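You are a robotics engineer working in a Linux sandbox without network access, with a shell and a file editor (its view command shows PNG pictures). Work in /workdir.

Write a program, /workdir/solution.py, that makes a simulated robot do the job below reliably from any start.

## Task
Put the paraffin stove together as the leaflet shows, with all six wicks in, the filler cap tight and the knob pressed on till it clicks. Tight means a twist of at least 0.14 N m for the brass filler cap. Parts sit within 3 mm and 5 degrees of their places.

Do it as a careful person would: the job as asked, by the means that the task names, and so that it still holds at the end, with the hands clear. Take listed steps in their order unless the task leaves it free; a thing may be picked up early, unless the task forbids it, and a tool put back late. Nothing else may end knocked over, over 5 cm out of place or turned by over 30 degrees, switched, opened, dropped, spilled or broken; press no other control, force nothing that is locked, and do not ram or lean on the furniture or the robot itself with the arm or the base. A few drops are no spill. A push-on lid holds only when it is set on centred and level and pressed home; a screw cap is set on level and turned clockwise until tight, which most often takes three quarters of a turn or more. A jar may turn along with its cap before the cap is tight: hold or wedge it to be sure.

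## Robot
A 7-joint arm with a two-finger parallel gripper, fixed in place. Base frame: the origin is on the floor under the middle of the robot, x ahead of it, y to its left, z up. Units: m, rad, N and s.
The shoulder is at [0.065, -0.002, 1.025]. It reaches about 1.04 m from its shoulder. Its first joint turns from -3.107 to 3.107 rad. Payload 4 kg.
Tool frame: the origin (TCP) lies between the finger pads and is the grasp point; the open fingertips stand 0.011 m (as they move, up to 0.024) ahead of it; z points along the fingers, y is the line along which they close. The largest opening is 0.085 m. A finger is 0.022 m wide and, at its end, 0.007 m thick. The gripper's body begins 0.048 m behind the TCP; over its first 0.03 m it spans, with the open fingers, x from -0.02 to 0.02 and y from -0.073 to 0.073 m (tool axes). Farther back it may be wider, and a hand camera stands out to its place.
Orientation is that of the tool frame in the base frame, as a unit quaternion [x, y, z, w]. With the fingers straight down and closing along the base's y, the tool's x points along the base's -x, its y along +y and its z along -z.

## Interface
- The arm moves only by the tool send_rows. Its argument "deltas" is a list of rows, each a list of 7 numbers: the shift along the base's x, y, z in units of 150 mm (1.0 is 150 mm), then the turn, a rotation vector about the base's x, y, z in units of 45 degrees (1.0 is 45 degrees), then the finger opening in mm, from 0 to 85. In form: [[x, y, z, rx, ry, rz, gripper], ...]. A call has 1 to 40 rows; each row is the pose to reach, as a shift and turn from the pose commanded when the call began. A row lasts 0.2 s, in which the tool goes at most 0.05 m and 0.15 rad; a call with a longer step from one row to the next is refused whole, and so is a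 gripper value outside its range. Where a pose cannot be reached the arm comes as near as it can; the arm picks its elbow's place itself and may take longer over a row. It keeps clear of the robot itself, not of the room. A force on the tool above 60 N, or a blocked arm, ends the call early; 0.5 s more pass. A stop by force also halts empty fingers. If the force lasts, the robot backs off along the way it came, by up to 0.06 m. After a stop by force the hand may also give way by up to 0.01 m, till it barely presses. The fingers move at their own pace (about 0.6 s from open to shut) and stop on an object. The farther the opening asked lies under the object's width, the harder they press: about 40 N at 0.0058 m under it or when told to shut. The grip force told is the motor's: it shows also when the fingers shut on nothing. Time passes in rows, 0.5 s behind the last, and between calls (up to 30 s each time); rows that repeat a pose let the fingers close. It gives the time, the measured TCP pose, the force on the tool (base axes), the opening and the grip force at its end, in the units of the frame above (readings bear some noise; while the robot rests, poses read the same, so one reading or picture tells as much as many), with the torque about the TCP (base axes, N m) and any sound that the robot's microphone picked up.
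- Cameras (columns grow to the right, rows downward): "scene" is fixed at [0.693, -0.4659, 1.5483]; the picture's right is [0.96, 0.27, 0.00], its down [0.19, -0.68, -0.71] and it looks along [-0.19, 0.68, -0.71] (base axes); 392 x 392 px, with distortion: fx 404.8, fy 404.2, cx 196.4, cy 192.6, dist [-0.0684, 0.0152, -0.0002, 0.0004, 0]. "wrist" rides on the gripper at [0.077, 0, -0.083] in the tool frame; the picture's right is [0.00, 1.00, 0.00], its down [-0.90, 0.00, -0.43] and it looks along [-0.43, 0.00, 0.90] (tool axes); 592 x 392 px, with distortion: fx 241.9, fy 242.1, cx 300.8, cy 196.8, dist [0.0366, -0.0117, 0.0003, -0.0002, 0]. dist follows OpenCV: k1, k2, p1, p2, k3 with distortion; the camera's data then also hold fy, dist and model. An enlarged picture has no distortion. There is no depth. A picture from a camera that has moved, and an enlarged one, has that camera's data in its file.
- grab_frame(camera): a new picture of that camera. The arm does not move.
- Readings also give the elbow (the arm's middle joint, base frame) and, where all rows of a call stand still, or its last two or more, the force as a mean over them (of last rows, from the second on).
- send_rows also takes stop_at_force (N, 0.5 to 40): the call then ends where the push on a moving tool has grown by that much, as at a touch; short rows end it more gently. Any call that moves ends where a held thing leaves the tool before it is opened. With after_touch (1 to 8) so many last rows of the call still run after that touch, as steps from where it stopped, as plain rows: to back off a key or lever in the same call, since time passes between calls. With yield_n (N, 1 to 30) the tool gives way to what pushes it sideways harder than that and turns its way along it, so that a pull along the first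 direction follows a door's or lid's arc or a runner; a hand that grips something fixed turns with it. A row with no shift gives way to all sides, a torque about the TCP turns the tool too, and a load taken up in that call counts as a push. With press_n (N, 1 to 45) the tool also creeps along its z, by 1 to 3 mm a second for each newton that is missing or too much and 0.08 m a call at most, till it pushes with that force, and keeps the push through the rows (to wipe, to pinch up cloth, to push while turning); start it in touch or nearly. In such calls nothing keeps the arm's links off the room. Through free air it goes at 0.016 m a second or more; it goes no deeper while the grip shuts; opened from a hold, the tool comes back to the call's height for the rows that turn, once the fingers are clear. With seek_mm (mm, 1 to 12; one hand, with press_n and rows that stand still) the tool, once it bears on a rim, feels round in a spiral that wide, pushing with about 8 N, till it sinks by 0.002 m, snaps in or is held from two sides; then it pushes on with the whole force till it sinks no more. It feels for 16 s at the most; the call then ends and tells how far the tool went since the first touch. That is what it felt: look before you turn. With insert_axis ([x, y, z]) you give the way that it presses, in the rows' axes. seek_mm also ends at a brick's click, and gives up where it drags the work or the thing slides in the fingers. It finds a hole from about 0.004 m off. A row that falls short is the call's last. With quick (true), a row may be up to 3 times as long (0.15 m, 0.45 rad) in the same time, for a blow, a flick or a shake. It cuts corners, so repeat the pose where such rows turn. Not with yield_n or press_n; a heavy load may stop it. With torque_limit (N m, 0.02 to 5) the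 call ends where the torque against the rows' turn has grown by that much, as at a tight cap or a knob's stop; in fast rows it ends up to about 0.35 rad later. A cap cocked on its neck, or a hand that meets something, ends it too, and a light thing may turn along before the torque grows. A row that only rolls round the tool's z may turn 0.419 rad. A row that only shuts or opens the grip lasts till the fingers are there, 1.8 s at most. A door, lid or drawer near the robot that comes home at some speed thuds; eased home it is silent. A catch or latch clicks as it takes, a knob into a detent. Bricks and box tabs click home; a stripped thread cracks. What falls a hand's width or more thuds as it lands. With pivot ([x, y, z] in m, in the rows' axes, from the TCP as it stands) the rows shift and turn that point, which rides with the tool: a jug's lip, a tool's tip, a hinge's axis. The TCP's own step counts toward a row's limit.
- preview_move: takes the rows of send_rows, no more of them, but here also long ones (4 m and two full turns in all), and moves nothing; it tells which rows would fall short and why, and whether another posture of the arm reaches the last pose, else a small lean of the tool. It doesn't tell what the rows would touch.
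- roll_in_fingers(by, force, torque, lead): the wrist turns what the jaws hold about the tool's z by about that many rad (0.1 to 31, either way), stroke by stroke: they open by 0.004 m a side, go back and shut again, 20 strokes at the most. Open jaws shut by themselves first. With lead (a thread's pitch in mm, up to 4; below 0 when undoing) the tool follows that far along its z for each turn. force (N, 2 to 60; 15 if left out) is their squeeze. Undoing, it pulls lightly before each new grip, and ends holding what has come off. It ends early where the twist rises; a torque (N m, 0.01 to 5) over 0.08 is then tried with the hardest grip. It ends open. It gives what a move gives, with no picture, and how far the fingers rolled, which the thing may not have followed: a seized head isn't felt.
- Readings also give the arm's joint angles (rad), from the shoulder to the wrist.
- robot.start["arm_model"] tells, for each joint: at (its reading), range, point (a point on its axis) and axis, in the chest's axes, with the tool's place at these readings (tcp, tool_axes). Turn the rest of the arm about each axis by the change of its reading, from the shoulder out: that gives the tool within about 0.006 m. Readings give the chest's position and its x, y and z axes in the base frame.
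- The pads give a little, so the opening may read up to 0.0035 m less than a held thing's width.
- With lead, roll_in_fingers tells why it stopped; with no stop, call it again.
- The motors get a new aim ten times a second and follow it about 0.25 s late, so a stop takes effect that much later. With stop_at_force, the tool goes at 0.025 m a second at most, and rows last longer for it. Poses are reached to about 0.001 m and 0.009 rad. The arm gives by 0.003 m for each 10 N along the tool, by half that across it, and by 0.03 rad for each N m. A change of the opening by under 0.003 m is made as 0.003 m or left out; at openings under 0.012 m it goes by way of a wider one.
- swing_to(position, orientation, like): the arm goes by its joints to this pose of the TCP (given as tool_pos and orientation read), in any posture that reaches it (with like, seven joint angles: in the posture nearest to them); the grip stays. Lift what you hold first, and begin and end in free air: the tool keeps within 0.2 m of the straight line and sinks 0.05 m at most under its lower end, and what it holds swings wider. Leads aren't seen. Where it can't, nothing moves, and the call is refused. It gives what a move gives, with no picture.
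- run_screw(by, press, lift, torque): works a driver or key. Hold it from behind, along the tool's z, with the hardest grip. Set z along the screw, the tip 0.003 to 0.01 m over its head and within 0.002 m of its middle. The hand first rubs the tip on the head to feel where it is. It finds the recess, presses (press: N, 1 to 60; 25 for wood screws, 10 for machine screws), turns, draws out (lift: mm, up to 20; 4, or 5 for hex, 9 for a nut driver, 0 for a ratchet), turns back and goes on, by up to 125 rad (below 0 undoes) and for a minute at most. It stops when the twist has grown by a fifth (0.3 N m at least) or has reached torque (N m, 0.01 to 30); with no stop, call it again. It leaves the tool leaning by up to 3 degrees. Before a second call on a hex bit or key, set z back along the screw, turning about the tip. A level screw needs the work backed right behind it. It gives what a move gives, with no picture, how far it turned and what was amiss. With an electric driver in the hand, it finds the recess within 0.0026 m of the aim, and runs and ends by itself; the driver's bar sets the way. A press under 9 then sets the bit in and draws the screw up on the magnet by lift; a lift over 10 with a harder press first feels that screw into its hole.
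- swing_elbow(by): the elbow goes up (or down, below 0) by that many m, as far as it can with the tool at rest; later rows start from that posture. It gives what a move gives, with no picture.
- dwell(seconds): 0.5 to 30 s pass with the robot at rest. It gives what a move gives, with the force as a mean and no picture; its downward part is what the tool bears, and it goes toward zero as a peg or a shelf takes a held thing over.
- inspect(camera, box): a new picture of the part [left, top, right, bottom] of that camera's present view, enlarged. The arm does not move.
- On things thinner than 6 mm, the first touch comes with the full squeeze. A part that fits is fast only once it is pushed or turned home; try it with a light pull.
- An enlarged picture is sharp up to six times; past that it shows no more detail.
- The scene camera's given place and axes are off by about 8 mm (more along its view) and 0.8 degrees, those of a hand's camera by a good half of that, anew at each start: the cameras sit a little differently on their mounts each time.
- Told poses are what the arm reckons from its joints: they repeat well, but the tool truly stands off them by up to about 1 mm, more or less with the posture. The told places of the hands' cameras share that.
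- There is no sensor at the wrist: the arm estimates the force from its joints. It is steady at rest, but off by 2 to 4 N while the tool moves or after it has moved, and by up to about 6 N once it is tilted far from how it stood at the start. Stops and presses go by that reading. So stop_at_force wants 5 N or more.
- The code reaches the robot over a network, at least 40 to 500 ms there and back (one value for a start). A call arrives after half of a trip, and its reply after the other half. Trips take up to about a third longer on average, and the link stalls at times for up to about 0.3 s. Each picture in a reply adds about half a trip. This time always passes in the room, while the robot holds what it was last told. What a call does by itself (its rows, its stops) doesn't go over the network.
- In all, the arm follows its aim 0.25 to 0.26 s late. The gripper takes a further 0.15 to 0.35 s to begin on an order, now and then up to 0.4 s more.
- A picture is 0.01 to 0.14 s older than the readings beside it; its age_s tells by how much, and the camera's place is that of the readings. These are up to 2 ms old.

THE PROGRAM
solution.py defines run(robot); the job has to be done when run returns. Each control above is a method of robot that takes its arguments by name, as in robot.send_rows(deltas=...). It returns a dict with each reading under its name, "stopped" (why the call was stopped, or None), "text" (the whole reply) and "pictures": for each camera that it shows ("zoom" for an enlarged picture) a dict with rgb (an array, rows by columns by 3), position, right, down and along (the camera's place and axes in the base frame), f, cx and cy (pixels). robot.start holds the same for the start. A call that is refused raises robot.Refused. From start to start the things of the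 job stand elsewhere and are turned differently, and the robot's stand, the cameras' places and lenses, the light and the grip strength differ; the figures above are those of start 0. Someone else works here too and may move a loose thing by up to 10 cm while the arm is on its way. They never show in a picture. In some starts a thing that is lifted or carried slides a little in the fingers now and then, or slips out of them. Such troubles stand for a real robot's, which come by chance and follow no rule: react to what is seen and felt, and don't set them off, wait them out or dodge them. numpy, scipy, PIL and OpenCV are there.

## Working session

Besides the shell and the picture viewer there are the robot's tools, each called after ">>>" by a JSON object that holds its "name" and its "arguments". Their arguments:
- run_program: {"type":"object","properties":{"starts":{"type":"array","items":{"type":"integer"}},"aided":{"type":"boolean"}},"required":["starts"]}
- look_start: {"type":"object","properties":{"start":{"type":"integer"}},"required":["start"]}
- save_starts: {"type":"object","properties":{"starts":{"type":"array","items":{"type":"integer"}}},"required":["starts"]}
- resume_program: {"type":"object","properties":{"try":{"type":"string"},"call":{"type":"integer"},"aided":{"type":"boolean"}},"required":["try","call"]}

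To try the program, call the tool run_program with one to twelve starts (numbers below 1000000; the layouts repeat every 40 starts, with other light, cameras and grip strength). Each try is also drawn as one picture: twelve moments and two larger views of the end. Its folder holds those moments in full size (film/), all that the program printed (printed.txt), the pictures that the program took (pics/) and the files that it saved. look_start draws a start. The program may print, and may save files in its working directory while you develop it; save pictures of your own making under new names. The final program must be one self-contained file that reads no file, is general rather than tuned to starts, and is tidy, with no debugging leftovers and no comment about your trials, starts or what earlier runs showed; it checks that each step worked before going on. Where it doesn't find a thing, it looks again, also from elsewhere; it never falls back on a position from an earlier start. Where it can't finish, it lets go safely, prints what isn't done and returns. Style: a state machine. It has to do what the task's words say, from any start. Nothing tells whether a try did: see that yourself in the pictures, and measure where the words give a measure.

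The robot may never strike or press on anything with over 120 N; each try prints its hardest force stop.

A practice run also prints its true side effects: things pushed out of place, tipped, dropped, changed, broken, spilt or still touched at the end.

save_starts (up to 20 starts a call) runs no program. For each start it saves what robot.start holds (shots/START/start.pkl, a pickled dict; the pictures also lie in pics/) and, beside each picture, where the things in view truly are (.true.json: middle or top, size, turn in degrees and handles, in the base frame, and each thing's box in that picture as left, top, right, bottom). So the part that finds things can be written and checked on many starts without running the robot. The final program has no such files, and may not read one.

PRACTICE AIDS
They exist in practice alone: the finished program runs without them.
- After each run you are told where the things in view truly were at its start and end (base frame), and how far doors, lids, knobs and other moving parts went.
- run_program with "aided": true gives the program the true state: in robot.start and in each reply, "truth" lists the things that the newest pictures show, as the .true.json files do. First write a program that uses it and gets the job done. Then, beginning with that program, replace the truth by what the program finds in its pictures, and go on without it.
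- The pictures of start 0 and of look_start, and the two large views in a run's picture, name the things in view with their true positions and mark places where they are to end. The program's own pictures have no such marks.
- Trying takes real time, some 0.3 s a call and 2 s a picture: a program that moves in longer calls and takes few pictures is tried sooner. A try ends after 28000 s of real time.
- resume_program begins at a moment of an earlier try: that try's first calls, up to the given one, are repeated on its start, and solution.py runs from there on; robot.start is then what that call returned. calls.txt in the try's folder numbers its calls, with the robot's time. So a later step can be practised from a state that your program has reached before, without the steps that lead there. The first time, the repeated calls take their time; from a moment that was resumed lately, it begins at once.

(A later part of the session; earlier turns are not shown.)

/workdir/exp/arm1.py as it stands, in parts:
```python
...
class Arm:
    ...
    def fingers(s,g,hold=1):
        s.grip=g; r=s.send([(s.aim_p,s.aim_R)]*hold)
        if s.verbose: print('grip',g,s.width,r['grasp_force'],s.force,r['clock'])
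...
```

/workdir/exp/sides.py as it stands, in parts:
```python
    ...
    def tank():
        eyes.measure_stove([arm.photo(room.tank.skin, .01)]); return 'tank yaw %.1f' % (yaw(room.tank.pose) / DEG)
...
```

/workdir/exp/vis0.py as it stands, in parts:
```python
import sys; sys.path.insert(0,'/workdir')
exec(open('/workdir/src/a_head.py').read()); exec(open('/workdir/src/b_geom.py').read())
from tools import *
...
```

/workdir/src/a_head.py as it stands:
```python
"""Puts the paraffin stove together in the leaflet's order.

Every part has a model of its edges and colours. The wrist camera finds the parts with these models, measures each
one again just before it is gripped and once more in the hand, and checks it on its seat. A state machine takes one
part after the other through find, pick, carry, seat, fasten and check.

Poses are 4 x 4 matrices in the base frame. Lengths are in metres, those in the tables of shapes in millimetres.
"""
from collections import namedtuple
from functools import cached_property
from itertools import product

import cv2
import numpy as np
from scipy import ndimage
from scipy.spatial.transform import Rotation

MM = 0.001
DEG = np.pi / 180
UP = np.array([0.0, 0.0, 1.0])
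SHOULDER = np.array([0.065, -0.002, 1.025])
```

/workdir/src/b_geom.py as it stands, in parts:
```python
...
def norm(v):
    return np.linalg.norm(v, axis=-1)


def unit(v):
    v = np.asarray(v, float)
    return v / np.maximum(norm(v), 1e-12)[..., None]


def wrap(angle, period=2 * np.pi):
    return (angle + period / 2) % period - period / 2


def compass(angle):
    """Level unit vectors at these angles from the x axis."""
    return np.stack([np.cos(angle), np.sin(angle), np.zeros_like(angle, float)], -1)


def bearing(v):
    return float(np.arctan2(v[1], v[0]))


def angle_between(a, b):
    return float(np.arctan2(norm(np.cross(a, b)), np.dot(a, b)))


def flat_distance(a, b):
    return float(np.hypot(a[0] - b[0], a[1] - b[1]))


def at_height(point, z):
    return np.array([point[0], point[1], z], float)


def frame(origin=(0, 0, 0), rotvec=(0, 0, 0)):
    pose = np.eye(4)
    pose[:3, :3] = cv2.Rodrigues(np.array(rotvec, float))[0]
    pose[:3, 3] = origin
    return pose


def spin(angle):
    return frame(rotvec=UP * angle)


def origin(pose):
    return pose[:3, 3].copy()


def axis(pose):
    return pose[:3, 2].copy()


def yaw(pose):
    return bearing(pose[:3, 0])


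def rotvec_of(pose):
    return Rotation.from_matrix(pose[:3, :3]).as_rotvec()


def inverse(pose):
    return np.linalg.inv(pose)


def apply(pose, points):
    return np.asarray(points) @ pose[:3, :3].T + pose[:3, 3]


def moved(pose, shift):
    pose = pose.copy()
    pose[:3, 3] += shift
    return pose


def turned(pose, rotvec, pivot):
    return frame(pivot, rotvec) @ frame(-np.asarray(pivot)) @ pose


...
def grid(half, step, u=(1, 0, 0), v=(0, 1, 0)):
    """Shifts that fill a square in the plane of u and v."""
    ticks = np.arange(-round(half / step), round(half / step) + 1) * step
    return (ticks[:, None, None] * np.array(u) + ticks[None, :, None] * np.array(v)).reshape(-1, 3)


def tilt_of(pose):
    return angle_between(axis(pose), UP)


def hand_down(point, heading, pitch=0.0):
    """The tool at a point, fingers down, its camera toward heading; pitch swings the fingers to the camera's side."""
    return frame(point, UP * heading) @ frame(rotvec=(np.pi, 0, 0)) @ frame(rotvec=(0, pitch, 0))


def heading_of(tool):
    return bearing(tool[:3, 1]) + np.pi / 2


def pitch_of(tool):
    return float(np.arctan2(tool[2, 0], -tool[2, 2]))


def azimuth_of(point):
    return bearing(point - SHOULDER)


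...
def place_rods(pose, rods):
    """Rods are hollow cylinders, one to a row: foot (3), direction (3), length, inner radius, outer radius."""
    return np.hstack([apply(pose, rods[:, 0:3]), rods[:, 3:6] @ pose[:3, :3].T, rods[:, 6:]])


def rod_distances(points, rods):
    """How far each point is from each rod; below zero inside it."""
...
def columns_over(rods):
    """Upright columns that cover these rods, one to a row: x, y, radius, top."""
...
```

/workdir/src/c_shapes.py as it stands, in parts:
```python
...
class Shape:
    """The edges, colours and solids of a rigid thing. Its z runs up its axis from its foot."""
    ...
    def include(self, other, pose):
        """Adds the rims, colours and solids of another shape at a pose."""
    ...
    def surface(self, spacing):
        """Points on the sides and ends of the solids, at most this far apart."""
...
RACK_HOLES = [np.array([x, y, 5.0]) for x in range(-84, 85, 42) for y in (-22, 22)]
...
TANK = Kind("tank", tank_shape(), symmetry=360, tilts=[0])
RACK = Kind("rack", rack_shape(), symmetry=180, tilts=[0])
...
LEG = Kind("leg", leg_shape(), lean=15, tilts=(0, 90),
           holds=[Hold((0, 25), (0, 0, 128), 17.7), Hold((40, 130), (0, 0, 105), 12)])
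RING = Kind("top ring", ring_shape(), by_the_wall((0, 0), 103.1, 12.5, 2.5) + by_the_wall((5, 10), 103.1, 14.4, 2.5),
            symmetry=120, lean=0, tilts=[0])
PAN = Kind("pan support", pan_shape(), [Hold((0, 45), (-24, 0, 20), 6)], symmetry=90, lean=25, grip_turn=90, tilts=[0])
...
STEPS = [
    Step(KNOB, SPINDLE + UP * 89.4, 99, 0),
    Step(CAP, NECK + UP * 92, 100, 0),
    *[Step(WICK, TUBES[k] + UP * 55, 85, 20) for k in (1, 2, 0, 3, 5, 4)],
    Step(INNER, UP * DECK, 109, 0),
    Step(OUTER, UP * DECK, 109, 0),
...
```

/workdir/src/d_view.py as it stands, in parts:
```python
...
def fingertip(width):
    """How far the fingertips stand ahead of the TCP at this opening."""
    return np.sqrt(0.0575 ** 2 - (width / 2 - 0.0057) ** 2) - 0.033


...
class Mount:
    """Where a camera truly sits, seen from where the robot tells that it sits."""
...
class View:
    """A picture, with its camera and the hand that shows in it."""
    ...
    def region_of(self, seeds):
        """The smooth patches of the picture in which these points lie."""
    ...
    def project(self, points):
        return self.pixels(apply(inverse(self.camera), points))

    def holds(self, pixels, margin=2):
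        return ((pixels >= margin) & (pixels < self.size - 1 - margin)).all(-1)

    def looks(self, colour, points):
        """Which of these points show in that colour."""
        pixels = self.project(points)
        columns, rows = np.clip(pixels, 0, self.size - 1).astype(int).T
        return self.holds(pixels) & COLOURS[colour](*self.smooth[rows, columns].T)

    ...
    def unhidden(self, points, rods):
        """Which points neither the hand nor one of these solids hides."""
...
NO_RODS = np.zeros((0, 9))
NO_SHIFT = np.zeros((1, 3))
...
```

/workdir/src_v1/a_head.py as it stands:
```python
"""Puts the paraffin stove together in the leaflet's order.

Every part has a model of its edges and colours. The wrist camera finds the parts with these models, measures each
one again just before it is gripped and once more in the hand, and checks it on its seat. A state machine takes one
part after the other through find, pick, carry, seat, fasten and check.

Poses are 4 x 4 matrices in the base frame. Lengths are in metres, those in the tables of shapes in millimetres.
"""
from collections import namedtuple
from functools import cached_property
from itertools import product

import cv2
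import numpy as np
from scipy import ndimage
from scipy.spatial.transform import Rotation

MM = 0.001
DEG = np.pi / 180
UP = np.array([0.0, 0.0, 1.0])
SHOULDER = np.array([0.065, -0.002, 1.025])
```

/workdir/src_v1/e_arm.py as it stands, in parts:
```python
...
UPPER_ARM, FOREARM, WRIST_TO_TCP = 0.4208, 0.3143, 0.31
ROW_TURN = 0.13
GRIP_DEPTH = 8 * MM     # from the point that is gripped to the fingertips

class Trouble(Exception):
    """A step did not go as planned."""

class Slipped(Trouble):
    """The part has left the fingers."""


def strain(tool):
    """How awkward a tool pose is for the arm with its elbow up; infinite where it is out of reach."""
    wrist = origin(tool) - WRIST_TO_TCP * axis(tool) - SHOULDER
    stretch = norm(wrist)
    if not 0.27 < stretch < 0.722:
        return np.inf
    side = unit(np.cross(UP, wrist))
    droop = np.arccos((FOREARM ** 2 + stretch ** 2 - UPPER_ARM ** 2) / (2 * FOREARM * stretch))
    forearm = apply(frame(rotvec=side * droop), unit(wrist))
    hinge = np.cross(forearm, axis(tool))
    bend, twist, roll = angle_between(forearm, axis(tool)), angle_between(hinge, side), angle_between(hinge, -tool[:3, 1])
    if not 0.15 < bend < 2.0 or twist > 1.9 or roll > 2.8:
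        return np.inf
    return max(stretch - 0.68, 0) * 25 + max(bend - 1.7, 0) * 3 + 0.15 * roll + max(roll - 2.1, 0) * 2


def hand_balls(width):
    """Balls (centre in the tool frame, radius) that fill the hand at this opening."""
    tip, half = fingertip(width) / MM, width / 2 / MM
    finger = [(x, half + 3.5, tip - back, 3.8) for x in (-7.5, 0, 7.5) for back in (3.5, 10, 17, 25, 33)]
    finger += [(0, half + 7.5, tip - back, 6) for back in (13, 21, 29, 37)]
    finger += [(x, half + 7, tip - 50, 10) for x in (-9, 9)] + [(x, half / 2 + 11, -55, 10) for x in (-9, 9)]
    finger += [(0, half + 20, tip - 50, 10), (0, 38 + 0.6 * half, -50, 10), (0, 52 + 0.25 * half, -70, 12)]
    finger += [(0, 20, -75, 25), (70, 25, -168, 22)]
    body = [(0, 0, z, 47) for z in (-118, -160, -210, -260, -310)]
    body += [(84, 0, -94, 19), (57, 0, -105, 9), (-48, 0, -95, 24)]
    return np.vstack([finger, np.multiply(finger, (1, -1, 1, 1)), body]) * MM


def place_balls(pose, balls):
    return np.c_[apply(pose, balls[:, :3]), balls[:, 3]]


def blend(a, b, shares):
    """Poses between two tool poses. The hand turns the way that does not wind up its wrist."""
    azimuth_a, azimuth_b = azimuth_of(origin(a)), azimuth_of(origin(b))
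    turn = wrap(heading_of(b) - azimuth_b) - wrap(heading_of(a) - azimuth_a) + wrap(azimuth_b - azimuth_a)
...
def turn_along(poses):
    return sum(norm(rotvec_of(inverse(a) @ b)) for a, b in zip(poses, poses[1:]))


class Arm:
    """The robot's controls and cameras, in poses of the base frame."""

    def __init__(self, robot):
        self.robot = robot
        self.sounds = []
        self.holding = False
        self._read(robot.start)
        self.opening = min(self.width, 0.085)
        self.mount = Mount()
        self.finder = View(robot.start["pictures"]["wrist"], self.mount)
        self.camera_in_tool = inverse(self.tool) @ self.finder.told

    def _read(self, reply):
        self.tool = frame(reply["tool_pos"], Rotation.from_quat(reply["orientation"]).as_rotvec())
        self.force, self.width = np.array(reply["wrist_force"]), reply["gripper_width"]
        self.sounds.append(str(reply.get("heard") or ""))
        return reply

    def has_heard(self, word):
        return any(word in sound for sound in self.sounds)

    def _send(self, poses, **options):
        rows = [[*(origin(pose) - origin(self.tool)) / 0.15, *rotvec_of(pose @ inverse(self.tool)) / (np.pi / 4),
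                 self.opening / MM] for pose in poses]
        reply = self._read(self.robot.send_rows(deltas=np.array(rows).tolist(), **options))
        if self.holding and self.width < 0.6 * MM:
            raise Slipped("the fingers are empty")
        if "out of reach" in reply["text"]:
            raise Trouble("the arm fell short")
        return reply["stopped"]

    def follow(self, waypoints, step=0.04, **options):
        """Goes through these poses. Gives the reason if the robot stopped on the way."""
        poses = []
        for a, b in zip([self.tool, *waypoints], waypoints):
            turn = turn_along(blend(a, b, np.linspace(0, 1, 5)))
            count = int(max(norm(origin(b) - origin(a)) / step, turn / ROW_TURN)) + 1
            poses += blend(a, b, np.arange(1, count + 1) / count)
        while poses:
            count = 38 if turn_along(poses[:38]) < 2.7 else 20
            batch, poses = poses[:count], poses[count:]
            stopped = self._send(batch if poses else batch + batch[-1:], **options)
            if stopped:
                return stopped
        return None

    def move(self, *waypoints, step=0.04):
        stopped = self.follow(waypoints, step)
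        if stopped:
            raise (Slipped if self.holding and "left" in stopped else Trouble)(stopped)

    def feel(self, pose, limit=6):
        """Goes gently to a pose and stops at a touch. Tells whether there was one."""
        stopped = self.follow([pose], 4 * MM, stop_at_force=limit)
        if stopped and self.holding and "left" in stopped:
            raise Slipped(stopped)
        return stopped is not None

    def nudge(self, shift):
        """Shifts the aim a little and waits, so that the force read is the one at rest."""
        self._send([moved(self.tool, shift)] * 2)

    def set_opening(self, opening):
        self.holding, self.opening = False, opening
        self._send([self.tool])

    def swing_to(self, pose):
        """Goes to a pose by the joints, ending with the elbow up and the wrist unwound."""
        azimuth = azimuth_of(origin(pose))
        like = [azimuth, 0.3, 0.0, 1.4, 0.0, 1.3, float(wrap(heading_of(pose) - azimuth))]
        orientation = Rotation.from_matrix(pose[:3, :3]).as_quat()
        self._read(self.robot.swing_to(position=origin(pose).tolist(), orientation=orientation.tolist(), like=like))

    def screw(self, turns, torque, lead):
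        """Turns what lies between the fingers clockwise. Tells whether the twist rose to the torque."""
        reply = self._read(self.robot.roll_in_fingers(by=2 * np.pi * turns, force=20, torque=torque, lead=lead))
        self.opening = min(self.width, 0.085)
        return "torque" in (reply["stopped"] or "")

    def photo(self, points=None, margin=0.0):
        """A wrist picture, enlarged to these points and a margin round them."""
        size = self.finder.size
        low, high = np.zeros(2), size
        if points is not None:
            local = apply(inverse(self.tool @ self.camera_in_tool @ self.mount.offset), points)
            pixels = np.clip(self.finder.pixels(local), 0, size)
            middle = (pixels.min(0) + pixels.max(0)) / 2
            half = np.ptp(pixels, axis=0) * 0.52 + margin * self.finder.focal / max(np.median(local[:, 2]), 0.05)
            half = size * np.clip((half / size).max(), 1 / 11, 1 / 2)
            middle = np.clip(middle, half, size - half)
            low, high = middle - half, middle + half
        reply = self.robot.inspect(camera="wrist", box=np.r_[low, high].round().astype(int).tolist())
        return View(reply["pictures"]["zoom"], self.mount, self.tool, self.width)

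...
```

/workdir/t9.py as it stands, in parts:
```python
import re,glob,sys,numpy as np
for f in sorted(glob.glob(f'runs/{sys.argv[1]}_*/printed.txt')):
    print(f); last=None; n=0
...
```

```bash
cd /workdir; python - <<'E'
s=open('/workdir/src/a_head.py').read()
s=s.replace("from collections import","import re\nfrom collections import")
open('/workdir/src/a_head.py','w').write(s)
s=open('/workdir/src/e_arm.py').read()
a=s.index('class Slipped'); b=s.index('def hand_balls')
s=s[:a]+'''class Slipped(Trouble):
    """The part has left the fingers."""


class FellShort(Trouble):
    """The arm cannot take a pose from its present posture."""


def wrist_of(tool):
    """The middle of the wrist, from the shoulder."""
    return origin(tool) - WRIST_TO_TCP * axis(tool) - SHOULDER


def strain(tool):
    """How awkward a tool pose is for the arm with its elbow up; infinite where it is out of reach."""
    wrist = wrist_of(tool)
    stretch = norm(wrist)
    if not 0.27 < stretch < LONGEST_REACH:
        return np.inf
    side = compass(bearing(wrist) + np.pi / 2)
    droop = np.arccos((FOREARM ** 2 + stretch ** 2 - UPPER_ARM ** 2) / (2 * FOREARM * stretch))
    forearm = apply(frame(rotvec=side * droop), wrist / stretch)
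    bend, hinge = angle_between(forearm, axis(tool)), np.cross(forearm, axis(tool))
    backward = angle_between(hinge, side) > 1.8
    roll = angle_between(-hinge if backward else hinge, -tool[:3, 1])
    if bend > 2.0 or roll > 2.8:
        return np.inf
    return (max(stretch - 0.68, 0) * 25 + max(bend - 1.7, 0) * 3 + max(0.4 - bend, 0) * 4 + 1.5 * backward
            + 0.15 * roll + max(roll - 2.1, 0) * 2)


def within_reach(tool, pivot=(0, 0, 0)):
    """Leans a tool pose toward the robot, about a point in the tool's frame, as far as the arm needs to reach it."""
    side = compass(azimuth_of(origin(tool)) - np.pi / 2)
    for angle in np.arange(0, 45, 2) * DEG:
        leaning = turned(tool, side * angle, apply(tool, pivot)) if angle else tool
        if norm(wrist_of(leaning)) < LONGEST_REACH - 0.02 * (angle > 0):
            return leaning
    return tool


def drawn_back(tool, distance):
    return moved(tool, -axis(tool) * distance)


'''+s[b:]
s=s.replace('''ROW_TURN = 0.13
''','''LONGEST_REACH = 0.72    # from the shoulder to the middle of the wrist
ROW_TURN = 0.13
''')
a=s.index('class Arm:'); b=s.index('    def photo(')
s=s[:a]+'''class Arm:
    """The robot's controls and cameras, in poses of the base frame."""

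    def __init__(self, robot):
        self.robot = robot
        self.sounds = []
        self.holding = False
        self._read(robot.start)
        self.opening = min(self.width, 0.085)
        self.mount = Mount()
        self.finder = View(robot.start["pictures"]["wrist"], self.mount)
        self.camera_in_tool = inverse(self.tool) @ self.finder.told

    def _read(self, reply):
        self.tool = self.aim = frame(reply["tool_pos"], Rotation.from_quat(reply["orientation"]).as_rotvec())
        self.force, self.width = np.array(reply["wrist_force"]), reply["gripper_width"]
        self.sounds.append(str(reply.get("heard") or ""))
        if self.holding and (self.width < 0.6 * MM or "left the tool" in (reply["stopped"] or "")):
            self.holding = False
            raise Slipped("the part has left the fingers")
        return reply

    def has_heard(self, word):
        return any(word in sound for sound in self.sounds)

    def _send(self, poses, **options):
        """Sends one row for each pose. Gives the reason if the robot stopped, and the number of rows that it tried."""
        rows = [[*(origin(pose) - origin(self.aim)) / 0.15, *rotvec_of(pose @ inverse(self.aim)) / (np.pi / 4),
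                 self.opening / MM] for pose in poses]
        reply = self._read(self.robot.send_rows(deltas=np.array(rows).tolist(), **options))
        short = re.search(r"out of reach\\D*(\\d+)", reply["text"])
        tried = int(short[1]) if short else len(poses)
        if short and not reply["stopped"]:
            self.aim = poses[tried - 1]
        return reply["stopped"], tried

    def follow(self, waypoints, step, leeway, **options):
        """Goes through these poses, falling short by leeway at most. Gives the reason if the robot stopped."""
        poses = []
        for a, b in zip([self.aim, *waypoints], waypoints):
            turn = turn_along(blend(a, b, np.linspace(0, 1, 5)))
            count = int(max(norm(origin(b) - origin(a)) / step, turn / ROW_TURN)) + 1
            poses += blend(a, b, np.arange(1, count + 1) / count)
        while poses:
            batch = poses[:38 if turn_along(poses[:38]) < 2.7 else 20]
            stopped, tried = self._send(batch + batch[-1:] * (len(batch) == len(poses)), **options)
            if stopped:
                return stopped
            if norm(origin(self.aim) - origin(self.tool)) + 0.1 * turn_along([self.aim, self.tool]) > leeway:
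                raise FellShort("the arm fell short")
            poses = poses[tried:]
        return None

    def move(self, *waypoints, step=0.045):
        stopped = self.follow(waypoints, step, 0.025)
        if stopped:
            raise Trouble(stopped)

    def feel(self, pose, limit=6):
        """Goes gently to a pose and stops at a touch. Tells whether there was one."""
        return self.follow([pose], 4 * MM, 5 * MM, stop_at_force=limit) is not None

    def rise(self, height):
        self.move(within_reach(moved(self.tool, UP * height)), step=0.01)

    def nudge(self, shift):
        """Shifts the aim a little and waits, so that the force read is the one at rest."""
        self._send([moved(self.aim, shift)] * 2)

    def set_opening(self, opening):
        self.holding, self.opening = False, opening
        self._send([self.aim])

    def swing_to(self, pose):
        """Goes to a pose by the joints, ending with the elbow up and the wrist unwound."""
        azimuth = azimuth_of(origin(pose))
        like = [azimuth, 0.3, 0.0, 1.4, 0.0, 1.3, float(wrap(heading_of(pose) - azimuth))]
        orientation = Rotation.from_matrix(pose[:3, :3]).as_quat()
        self._read(self.robot.swing_to(position=origin(pose).tolist(), orientation=orientation.tolist(), like=like))

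    def screw(self, turns, torque, lead):
        """Turns what lies between the fingers clockwise. Tells whether the twist rose to the torque."""
        reply = self._read(self.robot.roll_in_fingers(by=2 * np.pi * turns, force=20, torque=torque, lead=lead))
        self.opening = min(self.width, 0.085)
        return "torque" in (reply["stopped"] or "")

'''+s[b:]
open('/workdir/src/e_arm.py','w').write(s)
E
cat > src/f_room.py <<'E'


# ---------------------------------------------------------------- the room

class Thing:
    """Something on the table. Its pose is None while it is not known where it is."""

    def __init__(self, kind):
        self.kind, self.shape = kind, kind.shape
        self.pose = None
        self.last_seen = None   # where its middle was when it got lost
        self.base = None        # the tank or rack that it stands in
        self.step = None        # the step on whose seat it sits

    @property
    def rods(self):
        return place_rods(self.pose, self.shape.rods)

    @property
    def skin(self):
        return apply(self.pose, self.shape.skin)

    @property
    def middle(self):
        return apply(self.pose, self.shape.middle)

    def lose(self):
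        if self.pose is not None:
            self.last_seen = self.middle
        self.pose = self.base = self.step = None


class Ground:
    """Maps of the table with these things on it: how high they rise, and how far it is from bare table's border."""

    STEP = 2.5 * MM

    def __init__(self, room, things):
        self.table, self.corner = room.table, room.map_points[0, :2]
        free = cv2.resize(room.free.astype(np.uint8), None, fx=MAP_STEP / self.STEP, fy=MAP_STEP / self.STEP)
        self.heights = np.full(free.shape, room.table, np.float32)
        for thing in things:
            points = apply(thing.pose, thing.shape.surface(0.8 * self.STEP))
            np.maximum.at(self.heights, self._cells(points), points[:, 2])
        bare = (free > 0) & ndimage.binary_fill_holes(free) & ~ndimage.binary_fill_holes(self.heights > room.table + MM)
        self.clearances = ndimage.distance_transform_edt(bare) * self.STEP
        self.on_table = free > 0

    def _cells(self, points):
        cells = np.clip((points[..., :2] - self.corner) / self.STEP + 0.5, 0, len(self.heights) - 1).astype(int)
        return cells[..., 0], cells[..., 1]

    def lifts(self, points, shifts=NO_SHIFT):
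        """For each level shift of these points: how far they have to rise to rest on the ground."""
        return (self.heights[self._cells(points[:, None] + shifts)] - points[:, 2:]).max(0)

    def clearance(self, points):
        return self.clearances[self._cells(points)]

    def hazard(self, points):
        """How bad it would be if something fell at these places: least on bare table, most beside the table."""
        return np.exp(-self.clearance(points) / 0.03) + 4 * ~self.on_table[self._cells(points)]


MAP_STEP = 0.01


class Room:
    """What is known of the table and the things on it."""

    def __init__(self):
        self.table = 0.74       # the usual height, till it is measured
        self.tank, self.rack = Thing(TANK), Thing(RACK)
        self.parts = [Thing(step.kind) for step in STEPS]
        self.clutter = NO_RODS  # a fence round all that is not part of the job
        self.map_points = self.free = None

    def known(self, without=()):
        return [t for t in (self.tank, self.rack, *self.parts) if t.pose is not None and t not in without]

    def rods(self, without=()):
        return np.vstack([NO_RODS, *(thing.rods for thing in self.known(without))])

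    def obstacles(self, without=()):
        return np.vstack([self.rods(without), self.clutter])

    def ground(self, without=()):
        return Ground(self, self.known(without))

    def relocate(self, thing, pose):
        """Gives a thing a new pose and takes along what stands in it."""
        for part in self.parts:
            if part.base is thing:
                part.pose = pose @ inverse(thing.pose) @ part.pose
        thing.pose = pose

    def seated(self, kind=None):
        return [part for part in self.parts if part.step is not None and kind in (None, part.kind)]

    def loose(self, kind=None):
        return [part for part in self.parts if part.step is None and kind in (None, part.kind)]

    def open_steps(self, kind=None):
        taken = [part.step for part in self.seated()]
        return [step for step in STEPS if kind in (None, step.kind) and not any(step is other for other in taken)]

    def stove(self):
        """The shape of the tank with all that sits on it."""
        shape = Shape()
        for thing in (self.tank, *self.seated()):
            shape.include(thing.shape, inverse(self.tank.pose) @ thing.pose)
        return shape

    def seat(self, step):
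        """Where the step's part belongs. The pan support goes where the ring truly lies."""
        seat = self.tank.pose @ frame(step.seat * MM)
        for ring in self.seated(RING) if step.kind is PAN else ():
            seat[:2, 3] = ring.pose[:2, 3]
        return seat

    def is_on_seat(self, pose, step):
        seat, symmetry = self.seat(step), step.kind.symmetry
        return (norm(origin(pose) - origin(seat)) < 2.6 * MM and tilt_of(pose) < 4 * DEG
                and (not symmetry or abs(wrap(yaw(pose) - yaw(seat), symmetry)) < 4 * DEG))

    def empty_holes(self):
        """The poses of things that would stand in the rack's empty holes."""
        holes = [] if self.rack.pose is None else rack_holes(self.rack.pose)
        return [hole for hole in holes if all(flat_distance(origin(hole), origin(part.pose)) > 0.015
                                              for part in self.parts if part.base is self.rack)]

    def has_space_for(self, thing, pose):
        """Whether a thing at this pose would keep out of the table and of all other things."""
        rods = self.rods(without=[thing, *(part for part in self.parts if part.base is thing)])
        points = apply(pose, thing.shape.surface(thing.shape.extent / 6))
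        depths = np.minimum(rod_distances(points, rods).min(1), points[:, 2] - self.table)
        return np.percentile(depths, 10) > -2.5 * MM

    def map_clutter(self, views):
        """Fences off whatever else stands on the table, as high as the pictures allow it to be."""
        levels = np.arange(0, 0.31, 0.02)
        points = grid(0.7, MAP_STEP) + at_height(origin(self.tank.pose), self.table)
        square = (round(len(points) ** 0.5),) * 2
        rods = self.rods()
        columns = columns_over(rods)
        spans = norm(points[:, None, :2] - columns[:, :2])
        gaps = (spans - columns[:, 2]).min(1)
        seeds = points[(gaps > 0.012) & (gaps < 0.024)]
        empty, seen = np.zeros((len(levels), len(points)), bool), np.zeros(len(points), bool)
        for view in views:
            visible = seeds[view.unhidden(seeds, rods)]
            bare = view.region_of(visible[view.looks("grey", visible)])
            red, _, blue = cv2.split(view.smooth)
            low = cv2.erode((red > 1.75 * blue + 5).astype(np.uint8), np.ones((3, 3))) > 0
            for k, level in enumerate(levels):
                pixels = view.project(points + UP * level)
                inside = np.nonzero(view.holds(pixels))[0]
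                inside = inside[view.unhidden(points[inside] + UP * level, NO_RODS if k else rods)]
                across, down = pixels[inside].astype(int).T
                empty[k, inside] |= bare[down, across] | (low[down, across] & (k > 0))
                seen[inside] |= k == 0
        shadows = (spans - 1.25 * columns[:, 2]).min(1) < 0.022
        free = (empty[0] | shadows).reshape(square)
        taken = ndimage.binary_opening(seen.reshape(square) & ~free, np.ones((3, 3)))
        fence = np.nonzero((taken & ndimage.binary_dilation(free, iterations=3)).ravel())[0]
        toward_robot = points[fence] + np.linspace(0.03, 0.3, 28)[:, None, None] * unit(SHOULDER - points[fence])
        cells = np.clip((toward_robot - points[0])[..., :2] / MAP_STEP, 0, square[0] - 1).round().astype(int)
        fence = fence[empty[0].reshape(square)[cells[..., 0], cells[..., 1]].any(0)]
        heights = np.where(empty.any(0), levels[empty.argmax(0)], levels[-1])
        self.clutter = np.array([[*points[k], *UP, heights[k], 0, MAP_STEP / 2] for k in fence]).reshape(-1, 9)
        self.map_points, self.free = points, ndimage.binary_closing(free, np.ones((3, 3)))


def rack_holes(pose):
    return [pose @ frame(hole * MM) for hole in RACK_HOLES]


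# ---------------------------------------------------------------- ways through the room

def crowding(balls, rods, table):
    """A cost that grows as these balls come near the rods or the table, and steeply once they would touch."""
    rods = rods[norm(rods[:, :2] - balls[0, :2]) < 0.27 + rods[:, 8] + rods[:, 6] * norm(rods[:, 3:5])]
    over_table = np.where(balls[:, 3] > 6 * MM, balls[:, 2] - table, np.inf)
    gaps = (np.minimum(rod_distances(balls[:, :3], rods).min(1, initial=1), over_table) - balls[:, 3]) / MM
    wanted = 7 + balls[:, 3] / MM * 0.6
    return 3 * (np.maximum(1 - gaps / wanted, 0) ** 2).max() + np.clip(1 - gaps.min(), 0, 30)


def lift_needed(balls, columns, floor, margin):
    """How far these balls have to rise to be over the floor, and to pass over the columns with this margin."""
    columns = columns[norm(columns[:, :2] - balls[0, :2]) < 0.35 + columns[:, 2]]
    aside = norm(balls[:, None, :2] - columns[:, :2]) - columns[:, 2]
    room = (balls[:, 3:] + margin) ** 2 - np.maximum(aside, 0) ** 2
    rise = columns[:, 3] + np.sqrt(np.maximum(room, 0)) - balls[:, 2:3]
    return max((floor + balls[:, 3] - balls[:, 2]).max(), rise[room > 0].max(initial=-np.inf))


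def arch_over(heights, spacing):
    """Heights, at least those given, that rise once and sink once and are nowhere very steep."""
    apart = abs(np.subtract.outer(*[np.arange(len(heights))] * 2))
    raised = (heights - 1.5 * spacing * np.maximum(apart - 1, 0)).max(1)
    return np.minimum(np.maximum.accumulate(raised), np.maximum.accumulate(raised[::-1])[::-1])


def route(start, goal, balls, columns, table, spacing, ground=None):
    """Tool poses that lead from above the start, over everything, to above the goal.

    Given the ground, the way keeps the last ball, which stands for the load, over bare table where it can.
    """
    travel = (origin(goal) - origin(start))[:2]
    length = max(norm(travel), 0.2 * turn_along(blend(start, goal, np.linspace(0, 1, 5))))
    shares = np.linspace(0, 1, int(length / spacing) + 2)
    straight = blend(start, goal, shares)
    aside = compass(bearing(travel) + np.pi / 2) * min(0.3 * norm(travel), 0.1)
    lowest = balls[place_balls(start, balls)[:, 2].argmin(), :3]
    choices = []
    for early, late in sorted(product(range(-2, 3), repeat=2), key=norm):
        bows = 3 * shares * (1 - shares) * (early * (1 - shares) + late * shares)
        poses = [moved(pose, aside * bow) for pose, bow in zip(straight, bows)]
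        heights = np.array([pose[2, 3] + lift_needed(place_balls(pose, balls), columns, table + 0.035, 0.012)
                            for pose in poses])
        heights[[0, -1]] = np.maximum(heights[[0, -1]], (start[2, 3], goal[2, 3]))
        poses = [within_reach(moved(pose, UP * (z - pose[2, 3])), lowest)
                 for pose, z in zip(poses, arch_over(heights, spacing))]
        path = np.array([apply(pose, balls[-1, :3]) for pose in (start, *poses, goal)])
        hazard = ground.hazard(path[1:]) * (0.5 + 10 * (path[1:, 2] - table)) if ground else 0
        cost = (norm(np.diff(path, axis=0)) * (0.5 + hazard)).sum()
        out_of_reach = sum(np.isinf(strain(pose)) for pose in poses[1:])
        choices.append((cost + out_of_reach, poses))
        if not ground and not out_of_reach and heights.max() < table + 0.38:
            break
    return min(choices, key=lambda choice: choice[0])[1]


def viewpoint(point, distance, heading, arm, room, slant=16 * DEG):
    """A tool pose from which the wrist camera looks down on a point, clear of the fingers, with about this heading."""
    sight_line = apply(frame(rotvec=(0, -12 * DEG, 0)), UP)
    rods, balls, choices = room.obstacles(), hand_balls(arm.opening), []
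    for turn, pitch, extra in product(np.arange(-90, 91, 15) * DEG, np.arange(0, 51, 8) * DEG, (0, 0.06, 0.12)):
        tool = hand_down((0, 0, 0), heading + turn, pitch)
        tool = moved(tool, point - apply(tool, origin(arm.camera_in_tool) + sight_line * (distance + extra)))
        choices.append((strain(tool) + 1.5 * abs(turn) + 3 * abs(pitch - slant) + 12 * extra, tool))
    cost, tool = cheapest(choices, lambda pose: 3 * crowding(place_balls(pose, balls + (0, 0, 0, 0.02)), rods, 0))
    if np.isinf(cost):
        raise Trouble("there is no place to look from")
    return tool


def cheapest(choices, surcharge, bound=np.inf):
    """Of these pairs of a cost and a choice, the one that is cheapest with its surcharge, if it is under the bound."""
    best = (bound, None)
    for cost, choice in sorted(choices, key=lambda pair: pair[0]):
        if cost >= best[0]:
            break
        best = min(best, (cost + surcharge(choice), choice), key=lambda pair: pair[0])
    return best


# ---------------------------------------------------------------- how to grip a part, and where to take it

OPEN_BY, RELEASE_BY = 14 * MM, 9 * MM   # how much wider than a part the jaws are on the way to it, and on leaving it
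STEEPEST = 56 * DEG                     # between the fingers and the vertical

Grip = namedtuple("Grip", "tool width family")      # grips of one family hold the part alike
Setting = namedtuple("Setting", "tool on_seat")


def turns_by(period):
    return np.arange(0, 2 * np.pi - 1e-6, period or 15 * DEG)


def resting(shape, rotvec):
    """The shape, turned, with its middle over the origin and its lowest point level with it."""
    pose = frame(rotvec=rotvec) @ frame(-shape.middle)
    return moved(pose, -UP * apply(pose, shape.skin)[:, 2].min())


def swept_hand(opening):
    """Balls that fill the hand and the way by which it comes."""
    balls = hand_balls(opening)
    return np.vstack([balls, balls[::2] - (0, 0, 0.03, 0)])


class Planner:
    """Finds how to take a part to its seat or, failing that, to a place from where it can be taken there."""

    def __init__(self, room, part, step, failed, detours):
        self.part, self.kind, self.table, self.failed = part, part.kind, room.table, failed
        self.rods, self.ground = room.obstacles(without=[part]), room.ground(without=[part])
        seat = room.seat(step)
        self.goals = [(0.05 * lift, moved(seat, UP * lift * MM), True) for lift in np.linspace(0, step.drop, 4)[
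            :4 if step.drop else 1]]
        self.goals += [(cost + 3 * detours, pose, False) for cost, pose in self.resting_places(room.map_points)]

    def resting_places(self, points):
        """Poses on bare table, each with a cost, from which the part is easy to take to its seat."""
        shape, ground = self.kind.shape, self.ground
        costs = (40 * np.maximum(shape.extent + 0.04 - ground.clearance(points), 0)
                 + 2 * norm((points - self.part.middle)[:, :2])
                 + 15 * np.maximum(abs(norm((points - SHOULDER)[:, :2]) - 0.52) - 0.06, 0))
        for _ in range(3):
            spot, cost = points[costs.argmin()], costs.min()
            costs[norm(points - spot) < 0.08] = np.inf
            stances = [(4, np.zeros(3))] if self.kind is not LEG else []
            if 90 in self.kind.tilts:
                stances += [(8, compass(azimuth_of(spot) + (turn + 90) * DEG) * np.pi / 2)
                            for turn in (90, 130, -90, -130)]
            for extra, rotvec in stances:
                pose = moved(resting(shape, rotvec), spot)
                if ground.clearance(apply(pose, shape.skin)).min() > 0.008:
                    yield cost + extra, pose

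    def grips(self):
        """Ways to grip the part as it lies, each with what it costs in itself."""
        kind = self.kind
        for lean, (number, hold) in product(range(-175, 181, 5), enumerate(kind.holds)):
            if not hold.leans[0] <= abs(lean) <= hold.leans[1]:
                continue
            width = hold.width * MM
            tip = fingertip(width)
            own = hand_down(np.multiply(hold.contact, MM), 0, lean * DEG) @ frame(UP * (GRIP_DEPTH - tip))
            corners = [(x, side * (width / 2 + gap), tip) for x in (-0.011, 0, 0.011) for side in (-1, 1)
                       for gap in np.array([2, 7, 13]) * MM]
            for turn in turns_by(kind.grip_turn):
                tool = self.part.pose @ spin(turn) @ own
                slope = np.pi - tilt_of(tool)
                if slope < STEEPEST:
                    lift = max(self.ground.lifts(apply(tool, corners))[0] + np.clip(width / 8, MM, 2.5 * MM), 0)
                    if lift < (5.5 + 7 * np.sin(slope)) * MM:
                        cost = 0.02 * abs(lean - kind.lean / DEG) + 0.1 * lift / MM + 3 * abs(tool[2, 1]) * (lift > 0)
                        family = (lean, number, turn if kind.symmetry else 0, round(lift / 0.004))
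                        yield cost, Grip(moved(tool, UP * lift), width, family)

    def awkwardness(self, tool):
        """What a pose costs the arm, and more if one like it has gone wrong."""
        alike = [other for other in self.failed
                 if norm(origin(other) - origin(tool)) < 0.04 and turn_along([tool, other]) < 0.5]
        return strain(tool) + min(strain(drawn_back(tool, 0.04)), 3) + 2 * len(alike)

    def best_setting(self, held, width, bound=np.inf):
        """The cost of setting down a part that is held so, and how to do it."""
        balls, best = swept_hand(width + RELEASE_BY), (bound, None)
        for cost, pose, on_seat in sorted(self.goals, key=lambda goal: goal[0]):
            if cost < best[0]:
                tools = [pose @ spin(turn) @ inverse(held) for turn in turns_by(self.kind.symmetry)]
                choices = [(cost + self.awkwardness(tool) + on_seat * 0.15 * max(-pitch_of(tool) / DEG - 5, 0),
                            Setting(tool, on_seat)) for tool in tools if np.pi - tilt_of(tool) < STEEPEST]
                found = cheapest(choices, lambda s: crowding(place_balls(s.tool, balls), self.rods, self.table), best[0])
                best = found if found[1] else best
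        return best

    def best_grip(self):
        """The cost of the best grip with what follows from it, and the grip."""
        settings = {}

        def surcharge(grip):
            cost = crowding(place_balls(grip.tool, swept_hand(grip.width + OPEN_BY)), self.rods, self.table)
            if cost < 12 and grip.family not in settings:
                settings[grip.family] = self.best_setting(inverse(grip.tool) @ self.part.pose, grip.width, 30)[0]
            return 1.5 * cost + settings.get(grip.family, 30)

        return cheapest([(cost + self.awkwardness(grip.tool), grip) for cost, grip in self.grips()], surcharge, 30)
E
```

```text
(no output)
```

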